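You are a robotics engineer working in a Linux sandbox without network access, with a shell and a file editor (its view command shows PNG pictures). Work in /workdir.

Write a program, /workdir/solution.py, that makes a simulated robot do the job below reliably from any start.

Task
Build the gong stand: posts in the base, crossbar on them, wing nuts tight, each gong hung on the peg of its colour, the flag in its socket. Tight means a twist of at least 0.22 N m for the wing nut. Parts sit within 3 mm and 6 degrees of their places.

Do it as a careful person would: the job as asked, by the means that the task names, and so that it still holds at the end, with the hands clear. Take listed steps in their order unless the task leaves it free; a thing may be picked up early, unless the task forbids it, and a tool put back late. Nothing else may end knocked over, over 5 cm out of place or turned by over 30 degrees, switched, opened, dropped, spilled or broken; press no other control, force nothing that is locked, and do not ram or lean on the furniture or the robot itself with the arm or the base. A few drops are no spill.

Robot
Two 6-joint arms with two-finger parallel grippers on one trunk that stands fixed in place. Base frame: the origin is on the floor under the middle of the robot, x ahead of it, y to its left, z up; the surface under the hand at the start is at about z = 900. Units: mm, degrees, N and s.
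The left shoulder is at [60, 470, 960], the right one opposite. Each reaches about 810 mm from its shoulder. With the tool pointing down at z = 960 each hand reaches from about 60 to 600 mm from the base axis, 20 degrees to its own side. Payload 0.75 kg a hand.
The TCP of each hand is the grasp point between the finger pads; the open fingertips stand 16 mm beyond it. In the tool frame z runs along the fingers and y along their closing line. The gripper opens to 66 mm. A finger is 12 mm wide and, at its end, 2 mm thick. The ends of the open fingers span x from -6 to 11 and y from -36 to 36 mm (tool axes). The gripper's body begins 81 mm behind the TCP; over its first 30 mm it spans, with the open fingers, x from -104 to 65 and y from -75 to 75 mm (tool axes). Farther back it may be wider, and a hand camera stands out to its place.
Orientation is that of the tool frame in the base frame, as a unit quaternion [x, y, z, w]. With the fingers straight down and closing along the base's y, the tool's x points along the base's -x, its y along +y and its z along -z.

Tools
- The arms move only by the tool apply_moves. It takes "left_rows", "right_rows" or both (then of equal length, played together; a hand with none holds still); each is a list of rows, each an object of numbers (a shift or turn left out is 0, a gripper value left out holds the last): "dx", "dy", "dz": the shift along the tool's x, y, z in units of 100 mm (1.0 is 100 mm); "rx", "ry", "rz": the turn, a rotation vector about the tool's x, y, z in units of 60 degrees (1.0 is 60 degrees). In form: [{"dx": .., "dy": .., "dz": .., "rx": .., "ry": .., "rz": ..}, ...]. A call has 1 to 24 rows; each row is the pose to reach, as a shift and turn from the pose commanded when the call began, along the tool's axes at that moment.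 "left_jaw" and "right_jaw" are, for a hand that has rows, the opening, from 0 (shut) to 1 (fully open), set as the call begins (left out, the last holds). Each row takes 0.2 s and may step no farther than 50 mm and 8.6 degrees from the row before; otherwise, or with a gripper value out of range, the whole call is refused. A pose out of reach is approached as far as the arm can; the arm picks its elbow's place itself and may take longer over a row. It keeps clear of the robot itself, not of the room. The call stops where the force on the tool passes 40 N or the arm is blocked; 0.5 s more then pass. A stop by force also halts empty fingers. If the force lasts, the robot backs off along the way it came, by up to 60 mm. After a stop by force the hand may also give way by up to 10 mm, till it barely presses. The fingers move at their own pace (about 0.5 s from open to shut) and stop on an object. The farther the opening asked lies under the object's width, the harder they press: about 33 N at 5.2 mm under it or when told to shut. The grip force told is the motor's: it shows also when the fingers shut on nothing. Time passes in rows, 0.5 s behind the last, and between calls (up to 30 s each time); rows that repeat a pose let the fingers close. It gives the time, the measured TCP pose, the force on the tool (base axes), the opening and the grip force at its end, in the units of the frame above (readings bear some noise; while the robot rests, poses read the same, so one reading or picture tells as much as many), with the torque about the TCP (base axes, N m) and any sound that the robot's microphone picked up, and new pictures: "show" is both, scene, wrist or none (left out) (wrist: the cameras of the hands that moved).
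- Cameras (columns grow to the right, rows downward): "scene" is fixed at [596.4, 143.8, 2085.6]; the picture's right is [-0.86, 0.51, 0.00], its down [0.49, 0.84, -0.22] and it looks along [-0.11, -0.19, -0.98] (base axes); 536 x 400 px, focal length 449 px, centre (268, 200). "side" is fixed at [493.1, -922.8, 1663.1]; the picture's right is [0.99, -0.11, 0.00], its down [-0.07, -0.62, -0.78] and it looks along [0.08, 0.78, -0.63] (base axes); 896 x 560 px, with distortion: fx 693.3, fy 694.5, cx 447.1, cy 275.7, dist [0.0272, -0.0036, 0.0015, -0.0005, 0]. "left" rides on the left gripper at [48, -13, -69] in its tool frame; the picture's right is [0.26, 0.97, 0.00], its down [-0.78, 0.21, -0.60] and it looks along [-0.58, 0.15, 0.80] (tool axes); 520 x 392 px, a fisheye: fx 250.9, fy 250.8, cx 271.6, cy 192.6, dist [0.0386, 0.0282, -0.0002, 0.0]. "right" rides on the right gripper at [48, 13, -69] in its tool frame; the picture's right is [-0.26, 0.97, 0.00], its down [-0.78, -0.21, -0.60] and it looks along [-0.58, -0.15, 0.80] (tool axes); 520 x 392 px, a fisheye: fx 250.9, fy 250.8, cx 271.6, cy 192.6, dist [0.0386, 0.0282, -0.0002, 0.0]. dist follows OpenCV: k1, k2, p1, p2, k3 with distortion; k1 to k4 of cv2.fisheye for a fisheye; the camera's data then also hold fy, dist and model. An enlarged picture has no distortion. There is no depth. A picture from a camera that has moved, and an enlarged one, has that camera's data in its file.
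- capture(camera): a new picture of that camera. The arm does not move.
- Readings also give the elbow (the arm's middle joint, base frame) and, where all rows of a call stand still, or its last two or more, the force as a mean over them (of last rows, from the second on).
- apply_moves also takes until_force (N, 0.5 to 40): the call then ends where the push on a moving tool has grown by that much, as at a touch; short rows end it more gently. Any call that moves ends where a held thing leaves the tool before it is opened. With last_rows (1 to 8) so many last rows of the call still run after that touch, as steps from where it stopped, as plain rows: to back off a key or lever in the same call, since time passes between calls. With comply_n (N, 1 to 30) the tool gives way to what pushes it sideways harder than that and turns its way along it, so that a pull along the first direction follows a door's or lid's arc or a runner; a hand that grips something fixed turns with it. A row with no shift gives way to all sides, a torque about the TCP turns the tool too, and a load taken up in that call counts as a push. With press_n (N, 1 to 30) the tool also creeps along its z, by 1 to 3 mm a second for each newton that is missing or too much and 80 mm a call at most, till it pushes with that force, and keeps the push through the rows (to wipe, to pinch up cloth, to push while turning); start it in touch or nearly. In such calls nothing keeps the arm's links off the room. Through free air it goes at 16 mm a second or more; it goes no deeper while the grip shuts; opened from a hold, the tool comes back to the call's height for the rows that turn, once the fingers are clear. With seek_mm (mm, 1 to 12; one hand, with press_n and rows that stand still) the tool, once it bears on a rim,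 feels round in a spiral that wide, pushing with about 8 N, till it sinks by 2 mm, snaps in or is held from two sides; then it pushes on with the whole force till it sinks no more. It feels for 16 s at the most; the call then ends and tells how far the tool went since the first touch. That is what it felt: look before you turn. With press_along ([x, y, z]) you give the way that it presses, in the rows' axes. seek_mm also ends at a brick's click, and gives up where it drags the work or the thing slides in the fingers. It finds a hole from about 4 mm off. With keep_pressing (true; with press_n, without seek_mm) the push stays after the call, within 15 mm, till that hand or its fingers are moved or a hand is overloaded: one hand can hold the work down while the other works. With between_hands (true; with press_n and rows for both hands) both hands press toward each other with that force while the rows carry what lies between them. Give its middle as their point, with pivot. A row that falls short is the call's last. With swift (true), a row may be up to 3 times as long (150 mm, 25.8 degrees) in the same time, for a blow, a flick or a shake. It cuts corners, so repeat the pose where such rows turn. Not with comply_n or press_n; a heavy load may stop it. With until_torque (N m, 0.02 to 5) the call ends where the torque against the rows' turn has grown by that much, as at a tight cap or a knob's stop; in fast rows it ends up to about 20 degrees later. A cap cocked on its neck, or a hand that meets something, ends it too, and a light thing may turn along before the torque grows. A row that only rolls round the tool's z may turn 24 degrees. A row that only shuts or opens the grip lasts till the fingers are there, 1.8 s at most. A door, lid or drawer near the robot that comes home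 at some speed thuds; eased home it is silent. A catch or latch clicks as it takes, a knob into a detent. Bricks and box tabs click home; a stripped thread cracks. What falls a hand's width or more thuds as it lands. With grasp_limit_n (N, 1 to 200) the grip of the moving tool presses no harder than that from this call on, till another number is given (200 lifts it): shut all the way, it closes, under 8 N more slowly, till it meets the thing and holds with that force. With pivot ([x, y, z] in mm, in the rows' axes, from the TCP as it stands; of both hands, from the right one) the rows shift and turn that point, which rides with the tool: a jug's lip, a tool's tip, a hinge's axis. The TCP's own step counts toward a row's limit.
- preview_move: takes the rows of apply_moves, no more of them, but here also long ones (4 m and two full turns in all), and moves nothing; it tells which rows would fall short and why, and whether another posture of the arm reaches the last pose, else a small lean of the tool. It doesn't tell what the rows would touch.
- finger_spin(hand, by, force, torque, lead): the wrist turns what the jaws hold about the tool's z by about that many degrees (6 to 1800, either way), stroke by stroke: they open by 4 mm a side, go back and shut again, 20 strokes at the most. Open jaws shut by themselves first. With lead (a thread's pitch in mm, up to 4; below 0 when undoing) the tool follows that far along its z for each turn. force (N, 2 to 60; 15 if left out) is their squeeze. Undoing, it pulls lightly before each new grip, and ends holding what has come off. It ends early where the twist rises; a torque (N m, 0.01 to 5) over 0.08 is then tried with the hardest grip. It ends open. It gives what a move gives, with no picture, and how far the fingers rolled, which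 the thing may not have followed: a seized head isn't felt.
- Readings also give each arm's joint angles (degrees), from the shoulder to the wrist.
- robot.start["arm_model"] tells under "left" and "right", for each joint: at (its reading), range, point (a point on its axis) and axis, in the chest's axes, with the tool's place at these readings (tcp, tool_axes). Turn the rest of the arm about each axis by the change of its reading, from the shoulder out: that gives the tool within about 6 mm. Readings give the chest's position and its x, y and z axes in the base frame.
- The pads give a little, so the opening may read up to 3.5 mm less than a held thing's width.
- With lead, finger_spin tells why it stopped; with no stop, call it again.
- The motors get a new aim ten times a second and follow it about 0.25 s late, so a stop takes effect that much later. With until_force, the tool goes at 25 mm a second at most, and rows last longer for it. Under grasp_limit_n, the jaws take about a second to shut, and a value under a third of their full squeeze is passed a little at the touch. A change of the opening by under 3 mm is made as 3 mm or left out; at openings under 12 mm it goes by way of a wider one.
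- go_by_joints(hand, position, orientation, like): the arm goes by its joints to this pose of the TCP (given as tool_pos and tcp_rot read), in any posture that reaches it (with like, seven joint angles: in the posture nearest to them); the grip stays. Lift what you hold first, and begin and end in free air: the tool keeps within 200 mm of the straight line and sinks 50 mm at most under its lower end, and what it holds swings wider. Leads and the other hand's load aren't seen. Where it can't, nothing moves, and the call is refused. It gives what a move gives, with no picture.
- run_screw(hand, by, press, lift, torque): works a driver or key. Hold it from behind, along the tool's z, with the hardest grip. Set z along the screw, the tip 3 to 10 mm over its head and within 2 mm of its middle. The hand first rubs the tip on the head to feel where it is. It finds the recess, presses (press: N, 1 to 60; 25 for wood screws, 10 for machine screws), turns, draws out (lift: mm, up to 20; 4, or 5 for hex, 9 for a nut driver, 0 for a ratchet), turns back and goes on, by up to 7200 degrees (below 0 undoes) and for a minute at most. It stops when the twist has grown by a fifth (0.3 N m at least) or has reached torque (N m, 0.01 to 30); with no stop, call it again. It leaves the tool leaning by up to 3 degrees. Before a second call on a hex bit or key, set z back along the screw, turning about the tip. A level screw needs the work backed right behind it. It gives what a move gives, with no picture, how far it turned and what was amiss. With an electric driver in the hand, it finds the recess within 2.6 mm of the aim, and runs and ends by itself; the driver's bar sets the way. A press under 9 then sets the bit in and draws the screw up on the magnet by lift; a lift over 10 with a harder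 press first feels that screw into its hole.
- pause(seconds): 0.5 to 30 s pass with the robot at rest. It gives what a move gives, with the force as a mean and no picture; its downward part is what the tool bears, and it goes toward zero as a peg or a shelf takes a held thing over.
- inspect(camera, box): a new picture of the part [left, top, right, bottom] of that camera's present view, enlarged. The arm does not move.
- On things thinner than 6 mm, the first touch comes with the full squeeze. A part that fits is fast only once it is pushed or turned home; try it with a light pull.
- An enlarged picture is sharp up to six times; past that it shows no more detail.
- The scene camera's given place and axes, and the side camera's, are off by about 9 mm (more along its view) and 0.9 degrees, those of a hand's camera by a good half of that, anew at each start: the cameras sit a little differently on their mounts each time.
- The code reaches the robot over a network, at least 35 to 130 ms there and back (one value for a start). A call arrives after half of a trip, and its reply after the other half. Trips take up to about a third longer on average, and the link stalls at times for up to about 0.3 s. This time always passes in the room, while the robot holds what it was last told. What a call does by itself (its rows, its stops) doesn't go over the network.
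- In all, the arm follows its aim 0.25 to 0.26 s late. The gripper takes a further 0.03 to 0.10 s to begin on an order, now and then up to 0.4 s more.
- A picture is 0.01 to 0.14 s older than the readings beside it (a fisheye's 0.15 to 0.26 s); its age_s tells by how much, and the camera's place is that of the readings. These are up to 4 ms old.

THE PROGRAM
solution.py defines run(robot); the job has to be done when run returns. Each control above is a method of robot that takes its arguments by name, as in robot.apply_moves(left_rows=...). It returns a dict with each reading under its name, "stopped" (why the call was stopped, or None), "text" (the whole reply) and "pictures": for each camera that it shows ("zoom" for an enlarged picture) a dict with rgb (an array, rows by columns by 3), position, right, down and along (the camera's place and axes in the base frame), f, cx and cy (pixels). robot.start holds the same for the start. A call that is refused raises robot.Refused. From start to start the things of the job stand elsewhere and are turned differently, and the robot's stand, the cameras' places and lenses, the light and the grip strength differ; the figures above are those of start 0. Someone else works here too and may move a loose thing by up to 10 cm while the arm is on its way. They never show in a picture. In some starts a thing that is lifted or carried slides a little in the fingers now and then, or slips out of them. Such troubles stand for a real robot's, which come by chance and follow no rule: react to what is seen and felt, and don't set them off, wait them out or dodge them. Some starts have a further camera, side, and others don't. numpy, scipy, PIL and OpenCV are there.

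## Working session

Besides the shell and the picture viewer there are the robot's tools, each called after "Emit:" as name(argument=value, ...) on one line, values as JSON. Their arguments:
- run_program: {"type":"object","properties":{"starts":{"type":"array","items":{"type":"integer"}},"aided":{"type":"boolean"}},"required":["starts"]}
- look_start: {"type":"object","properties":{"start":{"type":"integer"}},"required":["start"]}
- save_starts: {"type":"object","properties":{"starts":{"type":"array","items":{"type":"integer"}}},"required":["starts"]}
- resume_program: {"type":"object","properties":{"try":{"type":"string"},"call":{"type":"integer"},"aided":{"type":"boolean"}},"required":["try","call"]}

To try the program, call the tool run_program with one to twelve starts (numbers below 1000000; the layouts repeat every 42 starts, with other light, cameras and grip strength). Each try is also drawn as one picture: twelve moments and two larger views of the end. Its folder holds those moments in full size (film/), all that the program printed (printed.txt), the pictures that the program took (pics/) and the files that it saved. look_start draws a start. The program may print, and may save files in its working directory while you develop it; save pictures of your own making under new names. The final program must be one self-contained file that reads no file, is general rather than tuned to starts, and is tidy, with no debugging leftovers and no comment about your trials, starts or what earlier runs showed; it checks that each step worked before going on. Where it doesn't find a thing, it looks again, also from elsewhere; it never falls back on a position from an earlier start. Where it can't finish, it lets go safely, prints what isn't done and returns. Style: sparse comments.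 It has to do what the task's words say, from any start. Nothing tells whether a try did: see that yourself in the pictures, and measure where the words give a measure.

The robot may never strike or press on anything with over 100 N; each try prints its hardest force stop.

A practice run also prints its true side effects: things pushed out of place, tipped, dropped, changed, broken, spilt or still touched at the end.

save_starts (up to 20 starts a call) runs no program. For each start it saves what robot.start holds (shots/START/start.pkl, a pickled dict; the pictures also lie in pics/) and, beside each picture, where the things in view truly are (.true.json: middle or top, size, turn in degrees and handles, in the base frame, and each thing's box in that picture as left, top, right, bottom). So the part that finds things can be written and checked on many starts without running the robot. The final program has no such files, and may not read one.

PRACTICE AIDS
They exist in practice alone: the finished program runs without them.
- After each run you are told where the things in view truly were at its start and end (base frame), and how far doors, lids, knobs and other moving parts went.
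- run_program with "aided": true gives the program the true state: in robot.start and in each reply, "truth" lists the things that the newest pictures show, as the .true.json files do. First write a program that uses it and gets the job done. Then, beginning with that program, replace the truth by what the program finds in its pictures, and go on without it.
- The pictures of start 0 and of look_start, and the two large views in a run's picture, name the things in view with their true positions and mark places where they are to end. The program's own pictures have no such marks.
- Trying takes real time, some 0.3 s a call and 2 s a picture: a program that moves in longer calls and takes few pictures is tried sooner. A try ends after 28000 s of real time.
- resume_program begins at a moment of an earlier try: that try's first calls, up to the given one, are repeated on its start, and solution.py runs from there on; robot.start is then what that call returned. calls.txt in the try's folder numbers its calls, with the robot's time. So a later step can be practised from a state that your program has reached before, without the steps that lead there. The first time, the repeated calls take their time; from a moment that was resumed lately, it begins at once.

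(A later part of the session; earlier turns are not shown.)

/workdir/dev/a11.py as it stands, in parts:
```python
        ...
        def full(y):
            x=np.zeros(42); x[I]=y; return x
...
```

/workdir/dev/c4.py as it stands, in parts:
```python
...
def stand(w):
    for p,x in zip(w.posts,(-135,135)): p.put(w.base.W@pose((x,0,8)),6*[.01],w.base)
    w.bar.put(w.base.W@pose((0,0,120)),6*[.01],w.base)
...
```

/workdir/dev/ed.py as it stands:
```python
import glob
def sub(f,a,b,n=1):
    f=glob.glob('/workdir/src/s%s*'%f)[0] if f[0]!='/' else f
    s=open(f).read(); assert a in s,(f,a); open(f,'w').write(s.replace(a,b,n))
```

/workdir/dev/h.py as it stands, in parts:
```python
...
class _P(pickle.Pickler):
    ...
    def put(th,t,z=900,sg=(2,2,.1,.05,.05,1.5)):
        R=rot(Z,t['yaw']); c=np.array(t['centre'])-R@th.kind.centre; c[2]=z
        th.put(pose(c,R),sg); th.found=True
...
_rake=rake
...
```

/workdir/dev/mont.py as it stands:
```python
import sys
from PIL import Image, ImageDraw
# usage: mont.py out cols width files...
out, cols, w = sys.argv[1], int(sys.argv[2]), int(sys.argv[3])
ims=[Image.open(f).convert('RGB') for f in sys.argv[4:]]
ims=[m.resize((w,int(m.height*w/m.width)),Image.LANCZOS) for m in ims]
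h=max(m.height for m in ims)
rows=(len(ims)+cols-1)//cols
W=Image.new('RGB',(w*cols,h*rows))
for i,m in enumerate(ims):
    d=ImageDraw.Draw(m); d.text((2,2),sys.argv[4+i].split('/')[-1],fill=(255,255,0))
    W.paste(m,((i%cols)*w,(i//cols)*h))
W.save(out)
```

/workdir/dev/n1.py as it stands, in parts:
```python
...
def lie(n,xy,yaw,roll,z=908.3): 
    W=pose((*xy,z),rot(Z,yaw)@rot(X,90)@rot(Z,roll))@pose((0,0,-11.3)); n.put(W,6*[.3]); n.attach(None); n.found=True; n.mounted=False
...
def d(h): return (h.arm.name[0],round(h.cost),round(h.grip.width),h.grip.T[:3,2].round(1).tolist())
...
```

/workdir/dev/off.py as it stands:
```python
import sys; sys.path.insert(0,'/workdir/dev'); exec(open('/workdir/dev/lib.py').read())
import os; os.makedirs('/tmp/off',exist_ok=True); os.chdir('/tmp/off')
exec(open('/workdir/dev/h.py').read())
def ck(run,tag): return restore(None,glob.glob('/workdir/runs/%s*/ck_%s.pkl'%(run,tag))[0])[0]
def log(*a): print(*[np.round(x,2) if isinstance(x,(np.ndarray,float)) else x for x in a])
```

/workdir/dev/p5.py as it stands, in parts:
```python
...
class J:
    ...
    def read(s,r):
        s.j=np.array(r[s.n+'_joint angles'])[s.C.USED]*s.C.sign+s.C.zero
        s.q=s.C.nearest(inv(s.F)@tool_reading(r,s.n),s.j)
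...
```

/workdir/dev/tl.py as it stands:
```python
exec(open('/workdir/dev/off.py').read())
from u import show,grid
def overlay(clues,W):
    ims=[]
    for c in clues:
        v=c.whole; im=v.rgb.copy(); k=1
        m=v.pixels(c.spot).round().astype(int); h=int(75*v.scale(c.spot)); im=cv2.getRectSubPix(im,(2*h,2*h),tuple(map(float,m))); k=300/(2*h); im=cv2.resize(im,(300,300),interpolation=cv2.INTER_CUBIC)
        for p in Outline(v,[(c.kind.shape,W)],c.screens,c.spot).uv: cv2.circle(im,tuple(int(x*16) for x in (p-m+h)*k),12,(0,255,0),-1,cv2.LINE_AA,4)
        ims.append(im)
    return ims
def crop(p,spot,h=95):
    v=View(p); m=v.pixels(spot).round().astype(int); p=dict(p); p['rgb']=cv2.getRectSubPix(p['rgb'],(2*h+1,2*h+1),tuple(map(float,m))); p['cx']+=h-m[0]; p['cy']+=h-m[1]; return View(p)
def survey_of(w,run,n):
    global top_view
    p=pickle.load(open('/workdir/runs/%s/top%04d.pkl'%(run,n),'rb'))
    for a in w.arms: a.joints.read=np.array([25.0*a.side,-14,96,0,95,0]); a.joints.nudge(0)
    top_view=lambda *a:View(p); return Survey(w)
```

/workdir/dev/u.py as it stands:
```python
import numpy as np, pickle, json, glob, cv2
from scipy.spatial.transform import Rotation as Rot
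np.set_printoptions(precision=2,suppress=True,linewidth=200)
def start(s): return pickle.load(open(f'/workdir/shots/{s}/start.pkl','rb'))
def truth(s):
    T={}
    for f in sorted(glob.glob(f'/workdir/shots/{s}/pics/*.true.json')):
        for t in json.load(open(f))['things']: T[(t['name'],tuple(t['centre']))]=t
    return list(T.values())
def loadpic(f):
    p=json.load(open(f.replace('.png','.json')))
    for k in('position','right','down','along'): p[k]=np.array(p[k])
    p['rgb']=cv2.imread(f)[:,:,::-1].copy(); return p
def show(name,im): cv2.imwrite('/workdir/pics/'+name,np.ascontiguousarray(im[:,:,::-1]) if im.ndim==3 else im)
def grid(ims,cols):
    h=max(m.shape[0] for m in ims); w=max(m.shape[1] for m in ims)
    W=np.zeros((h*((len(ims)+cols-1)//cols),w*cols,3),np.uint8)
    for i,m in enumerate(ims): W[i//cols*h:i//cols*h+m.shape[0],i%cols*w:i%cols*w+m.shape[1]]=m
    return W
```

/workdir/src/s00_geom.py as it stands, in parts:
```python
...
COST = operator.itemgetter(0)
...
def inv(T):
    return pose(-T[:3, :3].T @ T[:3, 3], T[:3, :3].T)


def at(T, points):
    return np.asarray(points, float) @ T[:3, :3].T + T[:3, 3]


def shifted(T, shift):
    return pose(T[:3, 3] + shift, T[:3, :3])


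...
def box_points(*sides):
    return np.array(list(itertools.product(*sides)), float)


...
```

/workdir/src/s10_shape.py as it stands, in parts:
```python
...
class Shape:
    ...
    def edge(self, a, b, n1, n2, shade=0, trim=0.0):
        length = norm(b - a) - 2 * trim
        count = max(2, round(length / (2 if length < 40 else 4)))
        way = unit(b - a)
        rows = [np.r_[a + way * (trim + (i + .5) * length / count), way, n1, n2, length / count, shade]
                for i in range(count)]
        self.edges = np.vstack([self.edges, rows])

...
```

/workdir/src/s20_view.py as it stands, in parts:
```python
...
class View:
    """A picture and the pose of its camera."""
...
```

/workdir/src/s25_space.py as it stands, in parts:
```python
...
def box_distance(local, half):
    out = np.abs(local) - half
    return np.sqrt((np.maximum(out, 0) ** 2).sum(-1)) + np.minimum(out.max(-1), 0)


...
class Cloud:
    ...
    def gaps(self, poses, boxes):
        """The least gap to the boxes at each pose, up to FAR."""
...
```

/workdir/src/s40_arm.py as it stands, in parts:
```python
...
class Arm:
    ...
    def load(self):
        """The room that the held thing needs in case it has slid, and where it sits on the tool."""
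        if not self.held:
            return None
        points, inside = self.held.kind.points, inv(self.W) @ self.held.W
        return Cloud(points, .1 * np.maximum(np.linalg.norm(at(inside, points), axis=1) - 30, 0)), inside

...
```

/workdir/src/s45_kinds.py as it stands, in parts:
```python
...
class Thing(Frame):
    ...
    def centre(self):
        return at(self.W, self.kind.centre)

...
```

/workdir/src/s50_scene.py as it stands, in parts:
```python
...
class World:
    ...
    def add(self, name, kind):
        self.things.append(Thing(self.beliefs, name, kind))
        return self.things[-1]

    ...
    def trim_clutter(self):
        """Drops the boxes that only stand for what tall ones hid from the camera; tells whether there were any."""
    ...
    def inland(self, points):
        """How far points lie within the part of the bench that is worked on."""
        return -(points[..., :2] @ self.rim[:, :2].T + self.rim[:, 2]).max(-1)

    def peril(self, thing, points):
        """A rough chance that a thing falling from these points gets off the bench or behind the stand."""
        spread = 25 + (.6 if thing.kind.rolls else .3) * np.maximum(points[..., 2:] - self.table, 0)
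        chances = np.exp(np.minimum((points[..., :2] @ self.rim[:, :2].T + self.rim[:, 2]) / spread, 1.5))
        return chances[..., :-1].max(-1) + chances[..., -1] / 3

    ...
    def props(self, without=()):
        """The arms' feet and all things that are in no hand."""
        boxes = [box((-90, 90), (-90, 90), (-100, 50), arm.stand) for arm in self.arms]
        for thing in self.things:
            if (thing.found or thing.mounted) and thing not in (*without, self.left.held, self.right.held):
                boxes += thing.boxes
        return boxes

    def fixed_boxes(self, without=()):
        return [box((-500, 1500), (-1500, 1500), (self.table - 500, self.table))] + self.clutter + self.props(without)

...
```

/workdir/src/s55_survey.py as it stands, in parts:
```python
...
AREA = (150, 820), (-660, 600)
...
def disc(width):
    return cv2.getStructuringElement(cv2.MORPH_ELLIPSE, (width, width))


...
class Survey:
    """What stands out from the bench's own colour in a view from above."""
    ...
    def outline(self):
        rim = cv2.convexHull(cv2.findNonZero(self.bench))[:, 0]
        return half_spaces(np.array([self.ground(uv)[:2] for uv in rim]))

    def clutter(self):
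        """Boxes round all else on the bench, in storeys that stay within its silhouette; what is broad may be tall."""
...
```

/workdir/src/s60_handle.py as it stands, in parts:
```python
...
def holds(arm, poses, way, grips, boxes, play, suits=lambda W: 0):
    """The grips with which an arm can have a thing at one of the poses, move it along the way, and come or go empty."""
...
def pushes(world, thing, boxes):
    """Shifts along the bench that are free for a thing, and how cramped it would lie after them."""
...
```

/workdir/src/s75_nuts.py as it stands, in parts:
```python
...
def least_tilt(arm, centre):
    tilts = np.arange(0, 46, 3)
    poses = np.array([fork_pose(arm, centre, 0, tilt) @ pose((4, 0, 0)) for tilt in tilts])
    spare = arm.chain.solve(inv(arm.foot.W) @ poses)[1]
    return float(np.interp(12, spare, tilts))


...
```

```bash
cd /workdir; sed -n '/STEP 4/,$p' runs/049_start36/log.txt | cut -c1-200 | head -22; echo; sed -n '/STEP 4/,$p' runs/049_start78/log.txt | grep -v "  fit" | cut -c1-200 | head -16; du -sh runs/049_start36/ck_4.pkl
cd dev; export OMP_NUM_THREADS=1 OPENBLAS_NUM_THREADS=1 PYTHONPATH=.:$PYTHONPATH; cat > v1.py <<'E'
exec(open('/workdir/dev/off.py').read())
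def plot(w,path,x0=380,x1=860,y0=-560,y1=-160,k=2.2,extra=()):
    im=np.full((int((y1-y0)*k),int((x1-x0)*k),3),255,np.uint8)
    P=lambda p:np.c_[(p[:,0]-x0)*k,(y1-p[:,1])*k].round().astype(np.int32)
    for T,h in sorted(w.clutter,key=lambda b:b[1][2]):
        c=int(230-h[2]*2); cv2.fillConvexPoly(im,cv2.convexHull(P(at(T,box_points(*zip(-h,h))))),(c,c,255))
    for t in w.things:
        for T,h in t.boxes: cv2.polylines(im,[cv2.convexHull(P(at(T,box_points(*zip(-h,h)))))],True,(0,120,0),1)
    g=box_points(np.arange(x0,x1,1.),np.arange(y0,y1,1.),[0]); 
    for p in P(g[np.abs(w.inland(g))<.6]): cv2.circle(im,tuple(map(int,p)),1,(255,0,0))
    for pts,col in extra:
        for p in P(pts): cv2.circle(im,tuple(map(int,p)),1,col)
    cv2.circle(im,tuple(map(int,P(np.array([[750,-365.]]))[0])),int(55*k),(0,0,0))
    cv2.imwrite(path,im)
if __name__=='__main__':
    for r in ('049_start36','049_start78'):
        w=ck(r,'4'); plot(w,'/tmp/%s.png'%r)
        nut=[n for n in w.nuts if not n.mounted][0]
        print(nut.centre,w.inland(nut.centre),nut.W[:3,:3].round(2),w.right.stand[:3,3])
        for name,boxes in (('all',w.fixed_boxes([nut])),('noclutter',w.fixed_boxes([nut])[:1]+w.props([nut])),('table',w.fixed_boxes([nut])[:1])):
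            print(name,[len(holds(w.right,[nut.W],35*Z,nut.grips,boxes,p)) for p in (12,6)])
E
python3 v1.py && python3 mont.py /tmp/m.jpg 2 700 /tmp/049_start36.png /tmp/049_start78.png $(ls ../runs/049_start36/top*.jpg | head -1) $(ls ../runs/049_start78/top*.jpg | head -1) && echo ok
```

```text
[321 523/525] STEP 4 a wing nut on its stud
[321 523/528] plan 3.0s wing nut
[321 523/531] plan 3.0s wing nut
[321 523/534] plan 2.5s wing nut
[321 523/536] plan 2.4s wing nut
[321 523/536] RAKE wing nut [ 632. -435.  908.]
[327 555/557]   fit right wing_nut q 0.45 sup 20 [-0.6  1.6 -0.3  3.3  2.3  0.5] sd [1.3 1.4 1.5 3.  3.2 1.9]
[327 555/557]   fit right wing_nut q 0.47 sup 19 [-0.8  1.5 -0.3  2.5  2.2  0.3] sd [1.3 1.4 1.5 3.  3.2 1.9]
[327 555/557]   fit right wing_nut q 0.44 sup 20 [-0.7  1.5 -0.4  3.5  1.7  1. ] sd [3.1 3.1 3.2 4.2 4.3 3.4]
[327 555/558]   fit right wing_nut q 0.50 sup 21 [-1.   1.2 -1.4  2.7  2.1  0.9] sd [3.1 3.1 3.2 4.2 4.3 3.4]
[335 566/565] TROUBLE Lost the wing nut is not where it was thought to be bring<fetch<start_nut<attempt 
[335 566/565] STEP 4 a wing nut on its stud
[352 578/580] spots scene wing nut [ 619. -482.  908.] [[543.0, -334.0, 911.0], [619.0, -482.0, 912.0], [549.0, -287.0, 911.0], [508.0, -103.0, 911.0]]
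[357 592/593] HUNT -0.12 5s [ 543. -334.  911.] [ 552. -310.  904.] [-0.3 -0.7  0.7]
[361 605/605] HUNT -0.19 5s [ 619. -482.  912.] [ 624. -473.  905.] [-0.7  0.2  0.6]
[366 618/619] HUNT -0.03 4s [ 549. -287.  911.] [ 553. -298.  909.] [-1.   0.1  0.3]
[371 634/632] HUNT 0.19 4s [ 508. -103.  911.] [528. -98. 923.] [-1.   0.2  0.1]
[373 642/638] spots right wing nut [ 619. -482.  908.] [[525.0, -199.0, 916.0], [577.0, -194.0, 916.0], [703.0, -358.0, 911.0], [539.0, -375.0, 912.0]]
[377 651/649] HUNT -0.08 5s [ 525. -199.  916.] [ 520. -196.  905.] [ 0.7 -0.5  0.6]
[382 670/665] HUNT 0.06 5s [ 577. -194.  916.] [ 584. -198.  904.] [ 0.4  0.9 -0.2]
[385 681/673] spots right wing nut [ 619. -482.  908.] [[528.0, -71.0, 915.0], [639.0, -178.0, 909.0], [583.0, -71.0, 915.0], [536.0, -366.0, 912.0]]
[389 692/685] HUNT 0.24 5s [528. -71. 915.] [524. -79. 914.] [0.6 0.2 0.7]

[304 547/524] STEP 4 a wing nut on its stud
[304 547/527] plan 3.2s wing nut ('right', 54.5, array([-0.2, -1. , -0.1]), array([ 7., 12., 14.])) ('right', 51.6, array([-0.2, -1. , -0.1]), array([ 7., 12., 14.]))
[316 569/544] closed right wing nut 11.8 29.0
[321 571/551] TROUBLE Slipped the wing nut slipped from the right hand check_held<pick<bring<fetch<start_nut<attempt 
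[321 571/551] STEP 4 a wing nut on its stud
[326 585/573] shed 21.5s right None
[341 598/588] spots scene wing nut [ 504. -317.  920.] [[508.0, -306.0, 911.0], [525.0, -87.0, 919.0], [538.0, -357.0, 911.0], [571.0, -320.0, 934.0]]
[346 613/600] HUNT 0.67 5s [ 508. -306.  911.] [ 509. -308.  908.] [ 0.3 -1.  -0. ]
[349 625/608] second_look 7.5s  wing nut True [ 508. -307.  908.]
[349 625/608] locate 27.9s  wing nut  None [ 508. -308.  909.]
[349 625/608] refind 35.2s  wing nut None [ 508. -308.  909.]
[349 625/611] plan 2.8s wing nut ('right', 18.8, array([ 0.2, -1. ,  0. ]), array([-2., 10., 13.])) ('right', 14.7, array([ 0.2, -1. ,  0. ]), array([-2., 10., 13.]))
[362 646/624] closed right wing nut 34.0 35
[364 648/629] plan 2.5s wing nut ('right', 0.0, array([ 0.2, -1. ,  0. ]), array([-2.,  9., 14.])) ('right', 2.7, array([ 0.2, -1. ,  0. ]), array([-2.,  9., 14.]))
[369 668/645] seat watch  [ 1.2 -1.7 21.8] [0.3 0.2 0.6] doubt 1.3
[372 670/649] seat hover (12, 1.5) [-0.5  0.1 11.3] [-1.1  0.1  0.5] doubt 0.4
111M	runs/049_start36/ck_4.pkl
[ 632.06 -434.63  907.7 ] -38.90274018138814 [[-0.97 -0.13 -0.2 ]
 [-0.24  0.46  0.85]
 [-0.01  0.88 -0.48]] [  59.8 -469.9  960.1]
all [0, 0]
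noclutter [3, 3]
table [16, 19]
[ 628.77 -431.85  908.39] -39.209995019530766 [[-0.99 -0.06 -0.15]
 [-0.15  0.01  0.99]
 [-0.06  1.   -0.02]] [  60.  -469.9  960. ]
all [3, 11]
noclutter [3, 11]
table [27, 33]
ok
```

View /tmp/m.jpg

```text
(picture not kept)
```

```bash
cd /workdir/dev; export OMP_NUM_THREADS=1 OPENBLAS_NUM_THREADS=1 PYTHONPATH=.:$PYTHONPATH
cat n2.py; cat n5.py; grep -n "inland\|\.rim" ../src/*.py | cut -c1-170; cat > v2.py <<'E'
exec(open('/workdir/dev/off.py').read())
w=ck('049_start36','4'); nut=[n for n in w.nuts if not n.mounted][0]
w2=ck('049_start78','4'); n2=[n for n in w2.nuts if not n.mounted][0]
for dx in (0,1,2):
    nut.T=shifted(n2.W,np.array([0,2.*dx,0]))
    for p in (12,6):
        H=holds(w.right,[nut.W],35*Z,nut.grips,w.fixed_boxes([nut]),p)
        print(dx,p,[(round(h.cost),round(h.grip.width),(nut.W@h.grip.T)[:3,2].round(2).tolist()) for h in H[:6]])
print('least tilt',least_tilt(w.right,nut.centre))
E
python3 v2.py
```

```text
exec(open('/workdir/dev/n1.py').read().split("if __name__")[0])
rng=np.random.default_rng(int(sys.argv[2])); mode=sys.argv[1]
_holds=holds; CACHE={}
def holds(arm,poses,*a,**k):
    if len(poses)<20: return _holds(arm,poses,*a,**k)
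    key=(arm.name,poses[0][1,3].round())
    if key not in CACHE: CACHE[key]=_holds(arm,poses,*a,**k)
    return CACHE[key]
class Done(Exception): pass
def _sj(*a,**k): raise Done
Arm.set_jaw=_sj
for run in sys.argv[3:]:
    w=ck(run,'3'); CACHE.clear(); n=w.nuts[0]; w.nuts[1].found=False; cl=list(w.clutter); out=[]; H=w.post_holder; bx=w.base.centre[0]
    full=w.rim[:-1]
    for k in range(10):
        while 1:
            w.clutter=list(cl); w.trim_clutter(); boxes=w.fixed_boxes([n])[1:]
            if mode=='lay':
                p=np.r_[H.centre[:2]+rng.uniform((-30,-150),(130,130)),908]; need=38
            else: p=np.r_[w.base.centre[:2]+rng.uniform((-150,-230),(60,230)),908]; need=12
            if mode=='lay' and p[0]>bx+80: continue
            if min(box_distance(at(inv(T),p),h) for T,h in boxes)>need and -(full[:,:2]@p[:2]+full[:,2]).max()>10: break
        w.clutter=list(cl); lie(n,p[:2],rng.uniform(0,360),rng.choice([0,21,-21,0]),908.5)
        if mode!='lay' and rng.random()<.4: n.put(pose((*p[:2],900),rot(Z,rng.uniform(0,360)))@n.kind.rests[3],6*[.3])
        G=goals_of(w,int(rng.integers(2))); r='a' if _plan(w,n,*G,12) else 'b' if _plan(w,n,*G,6) else ''
        if not r:
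            w.trim_clutter(); r='c' if _plan(w,n,*G,12) or _plan(w,n,*G,6) else ''
        if not r:
            s=len(counts(w,n,0,6)[0])
            try: _rake(w,n)
            except Done: r='RAKE'
            except Trouble: r='NONE'
            r+='%d(%d,%d)'%(s,*(p-(H.centre if mode=='lay' else w.base.centre))[:2])
        out.append(r)
    print(run,round(bx),*out,flush=True)
# MC: where can a fallen thing be got at?  n5.py kind step seed runs...
exec(open('/workdir/dev/n1.py').read().split("if __name__")[0])
kind,tag=sys.argv[1:3]; rng=np.random.default_rng(int(sys.argv[3]))
class Done(Exception): pass
def _sj(*a,**k): raise Done
Arm.set_jaw=_sj
_mr=make_room.__closure__[[c.cell_contents.__name__ if callable(c.cell_contents) else '' for c in make_room.__closure__].index('make_room')].cell_contents
for run in sys.argv[4:]:
    w=ck(run,tag); w.trim_clutter(); out=[]; bx=w.base.centre; full=w.rim[:-1]
    n={'nut':w.nuts[0],'flag':w.flag,'post':w.posts[1]}.get(kind) or next(g for g in w.gongs.values() if not g.mounted)
    for k in range(24):
        while 1:
            boxes=w.fixed_boxes([n])[1:]
            p=np.r_[bx[:2]+rng.normal(size=2)*(70,60)+(-25,rng.uniform(-170,170)),900]
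            ri=rng.choice(len(n.kind.rests),p=(.45,.1,.05,.4)) if kind=='nut' else 0
            W=pose(p,rot(Z,rng.uniform(0,360)))@n.kind.rests[ri]
            if n.kind.cloud.gaps(W,boxes)[0]>.5 and -(full[:,:2]@p[:2]+full[:,2]).max()>10: break
        n.put(W,6*[.3]); n.found=True; n.mounted=False; boxes=w.fixed_boxes([n])
        if any(holds(a,[n.W],35*Z,n.kind.grips,boxes,6) for a in w.arms): out.append('.'); continue
        try: _rake(w,n); r=None
        except Done: r='R'
        if not r:
            try: _mr(w,n,35*Z); r='NONE'
            except Done: r='room'
        out.append(r+('(%d,%d)'%tuple(at(inv(w.base.W),p)[[1,0]]*np.sign(w.base.W[0,1])) if r!='R' else ''))
    print(run,bx[:2].round(),*out,flush=True)
../src/s50_scene.py:21:        self.table, self.clutter, self.things, self.rim, self.pegs = 900.0, [], [], None, {}
../src/s50_scene.py:81:    def inland(self, points):
../src/s50_scene.py:83:        return -(points[..., :2] @ self.rim[:, :2].T + self.rim[:, 2]).max(-1)
../src/s50_scene.py:88:        chances = np.exp(np.minimum((points[..., :2] @ self.rim[:, :2].T + self.rim[:, 2]) / spread, 1.5))
../src/s60_handle.py:148:    cost, joints = (spot[:, 2] - world.table) / 60 + np.maximum(80 - world.inland(spot), 0) / 15, []
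../src/s60_handle.py:170:    room = np.min([box_distance(at(inv(T), spots), half) for T, half in boxes[1:]] + [world.inland(spots) - 15], 0)
../src/s60_handle.py:369:        world.inland(ends) > min(world.inland(thing.centre) + 5, 25))
../src/s60_handle.py:371:    cost = (np.maximum(60 - world.inland(ends), 0) - room.clip(max=120)) / 3
../src/s80_job.py:172:    world.rim = survey.outline()
../src/s80_job.py:193:    world.rim = np.r_[survey.outline(), [(1, 0, -world.base.centre[0] - 35)]]
0 12 [(56, 29, [0.06, -0.01, -1.0]), (56, 29, [0.31, -0.06, -0.95]), (57, 29, [0.06, -0.01, -1.0]), (66, 23, [0.01, 0.29, -0.96])]
0 6 [(55, 29, [0.06, -0.01, -1.0]), (56, 29, [0.06, -0.01, -1.0]), (56, 29, [0.31, -0.06, -0.95]), (61, 23, [0.26, 0.32, -0.91]), (62, 23, [0.26, 0.32, -0.91]), (63, 23, [0.01, 0.29, -0.96])]
1 12 [(56, 29, [0.06, -0.01, -1.0]), (56, 29, [0.31, -0.06, -0.95]), (58, 29, [0.06, -0.01, -1.0]), (66, 23, [0.01, 0.29, -0.96])]
1 6 [(56, 29, [0.06, -0.01, -1.0]), (56, 29, [0.06, -0.01, -1.0]), (56, 29, [0.31, -0.06, -0.95]), (61, 23, [0.26, 0.32, -0.91]), (62, 23, [0.26, 0.32, -0.91]), (63, 23, [0.01, 0.29, -0.96])]
2 12 [(56, 29, [0.06, -0.01, -1.0]), (56, 29, [0.31, -0.06, -0.95]), (58, 29, [0.06, -0.01, -1.0]), (65, 23, [0.01, 0.29, -0.96])]
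2 6 [(56, 29, [0.06, -0.01, -1.0]), (56, 29, [0.31, -0.06, -0.95]), (56, 29, [0.06, -0.01, -1.0]), (61, 23, [0.26, 0.32, -0.91]), (62, 23, [0.26, 0.32, -0.91]), (63, 23, [0.01, 0.29, -0.96])]
least tilt 0.8731791634485304
```

```bash
cd /workdir/dev; export OMP_NUM_THREADS=1 OPENBLAS_NUM_THREADS=1 PYTHONPATH=.:$PYTHONPATH; python3 - <<'E'
from ed import sub
sub('50','''    def inland(self, points):
        """How far points lie within the part of the bench that is worked on."""
        return -(points[..., :2] @ self.rim[:, :2].T + self.rim[:, 2]).max(-1)
''','''    def inland(self, points):
        """How far points lie within each of the bench's edges, and last, how far short of the stand's back."""
        return -points[..., :2] @ self.rim[:, :2].T - self.rim[:, 2]
''')
sub('50',"np.exp(np.minimum((points[..., :2] @ self.rim[:, :2].T + self.rim[:, 2]) / spread, 1.5))","np.exp(np.minimum(-self.inland(points) / spread, 1.5))")
sub('60',"np.maximum(80 - world.inland(spot), 0) / 15, []","np.maximum(80 - world.inland(spot).min(1), 0) / 15, []")
sub('60',"""    room = np.min([box_distance(at(inv(T), spots), half) for T, half in boxes[1:]] + [world.inland(spots) - 15], 0)
""","""    room = np.min([box_distance(at(inv(T), spots), half) for T, half in boxes[1:]] + [*world.inland(spots).T - 15], 0)
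""")
sub('60',"""    free = (thing.kind.cloud.gaps(sweep, boxes).reshape(-1, 4).min(1) > need) & (
        world.inland(ends) > min(world.inland(thing.centre) + 5, 25))
""","""    free = thing.kind.cloud.gaps(sweep, boxes).reshape(-1, 4).min(1) > need
    free &= (world.inland(ends) > np.minimum(world.inland(thing.centre) + 5, 35)).all(1)
""")
sub('60',"""    cost = (np.maximum(60 - world.inland(ends), 0) - room.clip(max=120)) / 3
    cost -= thing.kind.cloud.gaps(sweep[:, -1], boxes)
""","""    cost = 40 * world.peril(thing, ends) - room.clip(max=120) / 3 - thing.kind.cloud.gaps(sweep[:, -1], boxes)
""")
sub('45',"""        self.name, self.kind, self.found, self.mounted = name, kind, False, False
""","""        self.name, self.kind, self.found, self.studied, self.mounted = name, kind, False, False, False
""")
sub('80',"""            thing.mounted = False
            return
        thing.put(before""","""            thing.studied, thing.mounted = True, False
            return
        thing.put(before""")
sub('60',"""    if thing.parent is None:
        boxes = world.fixed_boxes([thing])""","""    if thing.parent is None and thing.studied:
        boxes = world.fixed_boxes([thing])""")
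E
sed -i 's/    for t in w.things: t.fumbled=getattr(t,.fumbled.,0)/    for t in w.things: t.fumbled=getattr(t,"fumbled",0); t.studied=getattr(t,"studied",False); t.grips=getattr(t,"grips",t.kind.grips)/' h.py
cat > j1.py <<'E'
exec(open('/workdir/dev/off.py').read())
import glob,os
class Cam: W=np.eye(4)
class Wd:
    table=900.; first=None; cameras={'scene':Cam}
    def screens(s,c): return []
out=[]
files=[sorted(glob.glob(d+'/top*.pkl'))[0] for d in sorted(glob.glob('/workdir/runs/0[34]*')) if glob.glob(d+'/top*.pkl') and int(os.path.basename(sorted(glob.glob(d+'/top*.pkl'))[0])[3:7])<40]
seen=set(); S=[]
for f in files:
    st=f.split('start')[1].split('/')[0]
    if st in seen: continue
    seen.add(st); v=View(pickle.load(open(f,'rb'))); top_view=lambda w,c:v
    s=Survey(Wd()); rim=s.outline()
    ex=max(-r[2]/r[0]-r[1]/r[0]*(-200) for r in rim if r[0]<-.9); ey=max(-r[2]/r[1]-r[0]/r[1]*(ex+200) for r in rim if r[1]<-.9)
    S.append((st,dict(T=v.T,focal=v.focal,centre=v.centre),s.paints['odd']>.6,s.bench,ex,ey,f))
pickle.dump(S,open('/tmp/j1.pkl','wb')); print(len(S))
E
timeout 560 python3 j1.py
```

```text
105
```

```bash
cd /workdir/dev; export OMP_NUM_THREADS=1 OPENBLAS_NUM_THREADS=1 PYTHONPATH=.:$PYTHONPATH; cat > j2.py <<'E'
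exec(open('/workdir/dev/lib.py').read())
from scipy.ndimage import binary_fill_holes
S=pickle.load(open('/tmp/j1.pkl','rb')); (x0,x1),(y0,y1)=AREA
def plug(odd,most):
    n,lab,st,_=cv2.connectedComponentsWithStats(1-odd,connectivity=4)
    return odd|(st[:,4]<most)[lab].astype(np.uint8)
res={}; tiles=[]
for st,v,o,bench,ex,ey,f in S:
    b=cv2.erode(bench,disc(9)); odd=(o&(b>0)).astype(np.uint8)
    odd=cv2.morphologyEx(cv2.morphologyEx(odd,cv2.MORPH_CLOSE,disc(9)),cv2.MORPH_OPEN,disc(5))
    u,vv=int(ex+370-x0),int(y1-(ey+91))
    V={'old':odd,'plug':plug(odd,1500),'close21':cv2.morphologyEx(odd,cv2.MORPH_CLOSE,disc(21))}
    row={}
    for k,m in V.items():
        br=cv2.morphologyEx(m,cv2.MORPH_OPEN,disc(91))
        tin=br[int(y1-(ey+286)),min(int(ex+295-x0),669)]
        row[k]=(int(br[vv,min(u,669)]),int(tin)); res.setdefault(k,[]).append(row[k])
    if not row['old'][0] and len(tiles)<24:
        im=pickle.load(open(f,'rb'))['rgb'][:,:,::-1].copy(); c=cv2.findContours(odd,cv2.RETR_LIST,cv2.CHAIN_APPROX_NONE)[0]; cv2.drawContours(im,c,-1,(0,255,0) if row['plug'][0] else (0,0,255),1)
        im=cv2.copyMakeBorder(im,200,200,200,200,0)[vv+90:vv+310,u+90:u+310]; cv2.putText(im,st,(3,14),0,.5,(0,255,255)); tiles.append(im)
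for k,r in res.items(): print(k,'jug tall, tin tall:',np.sum(r,0),'of',len(r))
while len(tiles)%6: tiles.append(0*tiles[0])
cv2.imwrite('/tmp/m.jpg',np.vstack([np.hstack(tiles[i:i+6]) for i in range(0,len(tiles),6)])); print('ok')
E
python3 j2.py
```

```text
old jug tall, tin tall: [95  0] of 105
plug jug tall, tin tall: [96  0] of 105
close21 jug tall, tin tall: [96  0] of 105
ok
```

View /tmp/m.jpg

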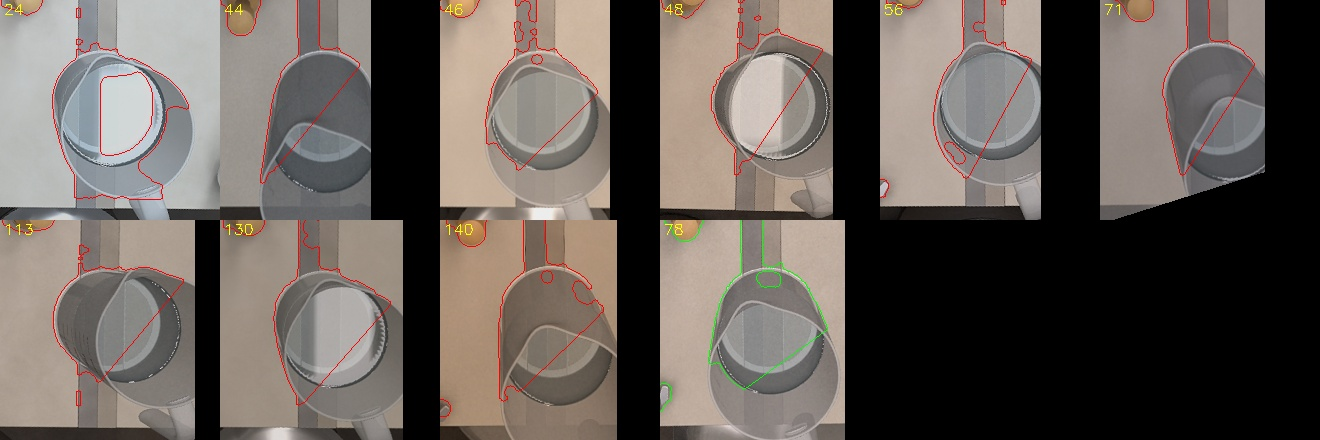

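```bash
cd /workdir/dev; export OMP_NUM_THREADS=1 OPENBLAS_NUM_THREADS=1 PYTHONPATH=.:$PYTHONPATH; cat > j3.py <<'E'
exec(open('/workdir/dev/lib.py').read())
S=pickle.load(open('/tmp/j1.pkl','rb')); (x0,x1),(y0,y1)=AREA
def plug(odd,most):
    n,lab,st,_=cv2.connectedComponentsWithStats(1-odd,connectivity=4)
    return odd|(st[:,4]<most)[lab].astype(np.uint8)
res={}; heat={}
for st,v,o,bench,ex,ey,f in S:
    b=cv2.erode(bench,disc(9)); odd=(o&(b>0)).astype(np.uint8)
    odd=cv2.morphologyEx(cv2.morphologyEx(odd,cv2.MORPH_CLOSE,disc(9)),cv2.MORPH_OPEN,disc(5))
    odd[:,:int(ex+235-x0)]=0
    u,vv=int(ex+360-x0),int(y1-(ey+100))
    old=cv2.morphologyEx(odd,cv2.MORPH_OPEN,disc(91))
    for k,m in {'old':None,'out':odd|1-b,'out+plug1500':plug(odd|1-b,1500),'out+plug5000':plug(odd|1-b,5000)}.items():
        br=old if m is None else cv2.dilate(cv2.erode(m,disc(91))&cv2.dilate(bench,disc(31)),disc(91))&odd
        new=(br>old).astype(np.float32); near=new[:int(y1-(ey+190)),:int(ex+340-x0)]
        res.setdefault(k,[]).append((int(br[vv,min(u,669)]),int(near.sum()>50)))
        heat[k]=heat.get(k,0)+cv2.warpAffine(new,np.float32([[1,0,280-ex],[0,1,ey+500]]),(670,1260))
for k,r in res.items(): print(k,'jug tall, new tall near the work:',np.sum(r,0),'of',len(r))
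cv2.imwrite('/tmp/m.jpg',cv2.resize(np.clip(np.hstack([heat[k] for k in list(heat)[1:]])*40,0,255).astype(np.uint8),None,fx=.5,fy=.5)); print('ok')
E
python3 j3.py
```

```text
old jug tall, new tall near the work: [95  0] of 105
out jug tall, new tall near the work: [103  18] of 105
out+plug1500 jug tall, new tall near the work: [104  25] of 105
out+plug5000 jug tall, new tall near the work: [105  30] of 105
ok
```

View /tmp/m.jpg

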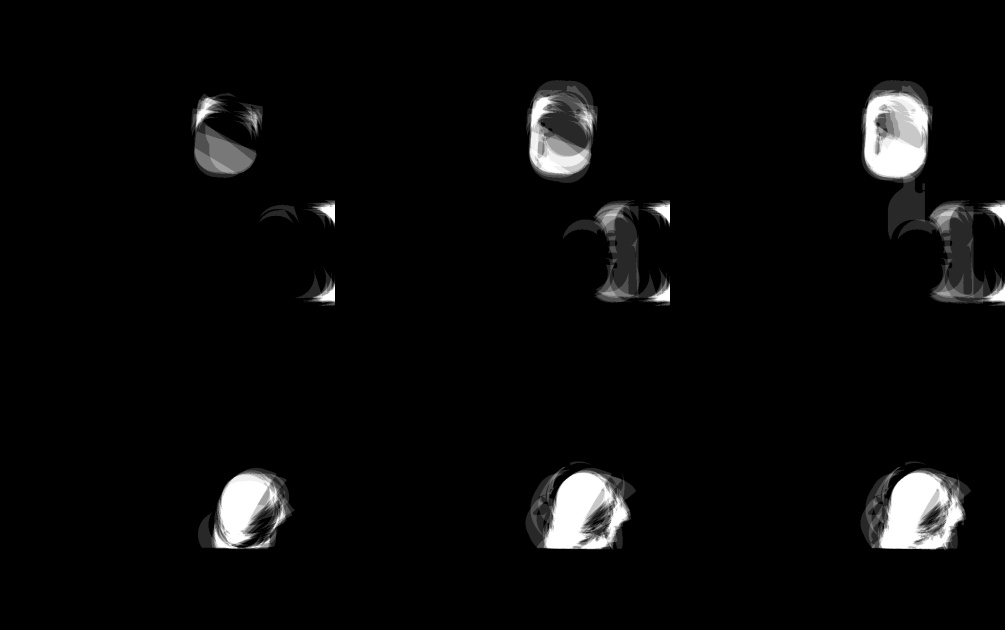

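```bash
cd /workdir/dev; export OMP_NUM_THREADS=1 OPENBLAS_NUM_THREADS=1 PYTHONPATH=.:$PYTHONPATH; python3 - <<'E'
from ed import sub
sub('55',"""        broad, maybe = cv2.dilate(cv2.morphologyEx(odd, cv2.MORPH_OPEN, disc(91)), disc(9)), odd | own | 1 - bench
        boxes, floors = [], (0, 25, 62, 110, 170)
""","""        broad = cv2.dilate(cv2.erode(odd | 1 - bench, disc(91)) & cv2.dilate(self.bench, disc(31)), disc(99))
        maybe, boxes, floors = odd | own | 1 - bench, [], (0, 25, 62, 110, 170)
""")
E
cat n1.py | head -40; ls ../runs/04[69]*/ck_4.pkl; sed -i 's/np.abs(w.inland(g))/np.abs(w.inland(g).min(1))/; s/w.inland(nut.centre),/w.inland(nut.centre).min(),/' v1.py; cat > v3.py <<'E'
exec(open('/workdir/dev/v1.py').read().split("if __name__")[0])
for r in ('049_start36','049_start78'):
    w=ck(r,'4'); nut=[n for n in w.nuts if not n.mounted][0]; w.clutter=w.first.clutter()
    s,c=pushes(w,nut,w.fixed_boxes([nut])[1:]); print(r,[(x[:2].round().tolist(),round(y)) for x,y in zip(s,c)])
    plot(w,'/tmp/%s.png'%r,extra=[(nut.centre+s,(255,0,255))])
E
python3 v3.py && python3 mont.py /tmp/m.jpg 2 600 /tmp/049_start36.png /tmp/049_start78.png && echo ok
```

```text
# random nut places: can they be taken?
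exec(open('/workdir/dev/tl.py').read())
_plan=plan.__closure__[[c.cell_contents.__name__ if callable(c.cell_contents) else '' for c in plan.__closure__].index('plan')].cell_contents
def lie(n,xy,yaw,roll,z=908.3): 
    W=pose((*xy,z),rot(Z,yaw)@rot(X,90)@rot(Z,roll))@pose((0,0,-11.3)); n.put(W,6*[.3]); n.attach(None); n.found=True; n.mounted=False
def goals_of(w,k):
    return [w.posts[k].W@p for p in turned(132*Z,15)],(6+headroom(w.nuts[0]))*Z,35*Z,lambda W:0
def counts(w,n,k,play=PLAY):
    boxes=w.fixed_boxes([n]); g,way,lift,su=goals_of(w,k)
    s=[h for a in w.arms for h in holds(a,[n.W],lift,n.kind.grips,boxes,play)]
    e=[h for a in w.arms for h in holds(a,g,way,n.kind.grips,boxes,6)]
    return sorted(s,key=COST),sorted(e,key=COST)
def d(h): return (h.arm.name[0],round(h.cost),round(h.grip.width),h.grip.T[:3,2].round(1).tolist())
if __name__=='__main__':
    w=ck('031_start25','3'); n=max(w.nuts,key=lambda n:n.centre[1]); clear_view(w) if 0 else 0
    for yaw in range(0,360,45):
      for roll in (30,0):
        lie(n,(393,-105),yaw,roll); s,e=counts(w,n,0); t=time.time(); p=_plan(w,n,*goals_of(w,0),PLAY)
        print(yaw,roll,len(s),len(e),p and [d(h) for h in p],'%.0fs'%(time.time()-t))
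    print([d(h) for h in e]); print(w.posts[0].W[:3,3],w.posts[1].W[:3,3])
../runs/046_start136/ck_4.pkl
../runs/046_start143/ck_4.pkl
../runs/046_start144/ck_4.pkl
../runs/046_start145/ck_4.pkl
../runs/046_start146/ck_4.pkl
../runs/046_start147/ck_4.pkl
../runs/046_start148/ck_4.pkl
../runs/046_start149/ck_4.pkl
../runs/049_start33/ck_4.pkl
../runs/049_start36/ck_4.pkl
../runs/049_start78/ck_4.pkl
049_start36 [([-8.0, 29.0], 16), ([-13.0, 48.0], 12), ([-15.0, 26.0], 14), ([-21.0, 21.0], 13), ([-26.0, 15.0], 7), ([-29.0, 8.0], 5), ([-48.0, 13.0], 6)]
049_start78 [([-8.0, 29.0], 13), ([-13.0, 48.0], 11), ([-15.0, 26.0], 12), ([-21.0, 21.0], 14), ([-26.0, 15.0], 10), ([-29.0, 8.0], 5), ([-48.0, 13.0], 8)]
ok
```

View /tmp/m.jpg

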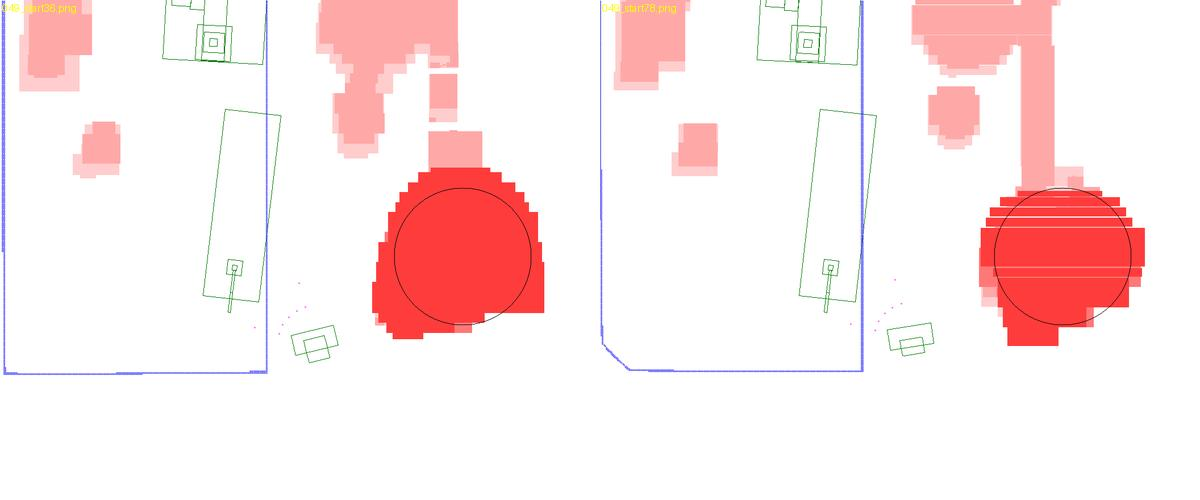

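```bash
cd /workdir/dev; export OMP_NUM_THREADS=1 OPENBLAS_NUM_THREADS=1 PYTHONPATH=.:$PYTHONPATH; cat > n6.py <<'E'
# MC: nut in the corner between holder, jug and edge
exec(open('/workdir/dev/n1.py').read().split("if __name__")[0])
rng=np.random.default_rng(int(sys.argv[1]))
class Done(Exception): pass
def _sj(*a,**k): raise Done
Arm.set_jaw=_sj
for run in sys.argv[2:]:
    w0=ck(run,'0'); cl=w0.first.clutter(); del w0
    w=ck(run,'3'); w.clutter=cl; w.trim_clutter(); n=w.nuts[0]; w.nuts[1].found=False; out=[]; H=w.post_holder; bx=w.base.centre[0]
    if '36' in run:
        lie(n,(629,-430),-172+180,0,908.5); print('true 36',[[d(h) for h in holds(w.right,[n.W],35*Z,n.grips,w.fixed_boxes([n]),p)][:3] for p in (12,6)])
    for k in range(30):
        while 1:
            boxes=w.fixed_boxes([n])[1:]
            p=np.r_[H.centre[:2]+rng.uniform((-30,-150),(140,100)),908]; e=w.inland(p)[:-1].min()
            if min(box_distance(at(inv(T),p),h) for T,h in boxes)>30 and e>18: break
        lie(n,p[:2],rng.uniform(0,360),rng.choice([0,21,-21,0]),908.5); boxes=w.fixed_boxes([n])
        hs=sorted(holds(w.right,[n.W],35*Z,n.grips,boxes,6),key=COST)
        if hs: out.append('%d'%hs[0].cost); continue
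        try: _rake(w,n); r='NONE'
        except Done: r='R'
        out.append(r+'(%d,%d,e%d)'%(*p[:2],e))
    print(run,H.centre[:2].round(),*out,flush=True)
E
(timeout 550 python3 n6.py 1 049_start36 046_start143 046_start149 > /tmp/a.txt 2>&1 &) ; timeout 550 python3 n6.py 2 049_start33 046_start145 046_start147 046_start136 2>&1 | cut -c1-600; sleep 20; cut -c1-600 /tmp/a.txt
```

```text
049_start33 [ 454. -394.] 5 8 5 31 30 31 10 5 29 5 5 5 5 39 5 31 29 33 30 8 35 29 6 57 6 30 34 5 29 32
046_start145 [ 522. -381.] 35 40 34 R(584,-452,e57) 7 32 32 R(591,-479,e30) 36 9 R(589,-444,e65) R(572,-446,e63) 36 R(565,-425,e84) 77 33 32 52 NONE(601,-382,e128) 34 R(589,-398,e111) NONE(599,-391,e118) 73 5 35 59 R(585,-442,e67) R(580,-431,e78) 53 5
046_start147 [ 487. -231.] 34 R(546,-290,e67) 59 53 R(547,-220,e137) R(552,-238,e118) 39 35 52 R(549,-259,e97) R(534,-337,e19) NONE(524,-317,e39) R(534,-334,e22) 57 75 R(540,-252,e104) 32 NONE(549,-240,e116) 53 R(539,-250,e106) 39 R(547,-306,e50) 10 R(538,-296,e61) R(551,-240,e116) R(541,-270,e87) R(543,-238,e118) R(543,-321,e35) R(547,-225,e132) NONE(559,-221,e135)
true 36 [[], []]
046_start136 [ 376. -366.] 37 30 R(494,-453,e51) 7 35 7 30 6 NONE(494,-349,e155) 5 34 40 6 29 34 32 54 7 30 R(485,-448,e56) 32 38 56 42 53 35 76 30 60 8
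true 36 [[], [('r', 62, 23, [0.3, -0.9, -0.3]), ('r', 62, 23, [0.3, -0.9, -0.3])]]
049_start36 [ 574. -321.] 34 R(645,-406,e35) R(630,-343,e99) 56 61 R(620,-379,e68) 34 32 R(639,-374,e67) 75 57 54 NONE(651,-317,e117) 12 54 59 43 5 53 58 35 R(636,-364,e77) R(625,-374,e71) 81 R(653,-330,e104) 7 R(634,-380,e62) 8 58 54
046_start143 [ 540. -359.] 6 11 29 NONE(602,-353,e145) 34 6 35 6 34 7 30 NONE(599,-368,e130) R(613,-446,e52) 6 34 R(613,-444,e54) 53 35 53 29 R(592,-340,e158) 31 R(607,-357,e141) NONE(608,-346,e152) 29 NONE(602,-349,e149) 29 32 5 NONE(603,-347,e151)
046_start149 [ 505. -228.] 8 R(584,-295,e112) 29 33 34 33 29 5 35 29 35 34 29 R(590,-303,e104) 6 33 58 34 8 29 5 R(555,-173,e225) 31 5 30 R(578,-326,e81) 7 R(579,-325,e82) 53 56
```

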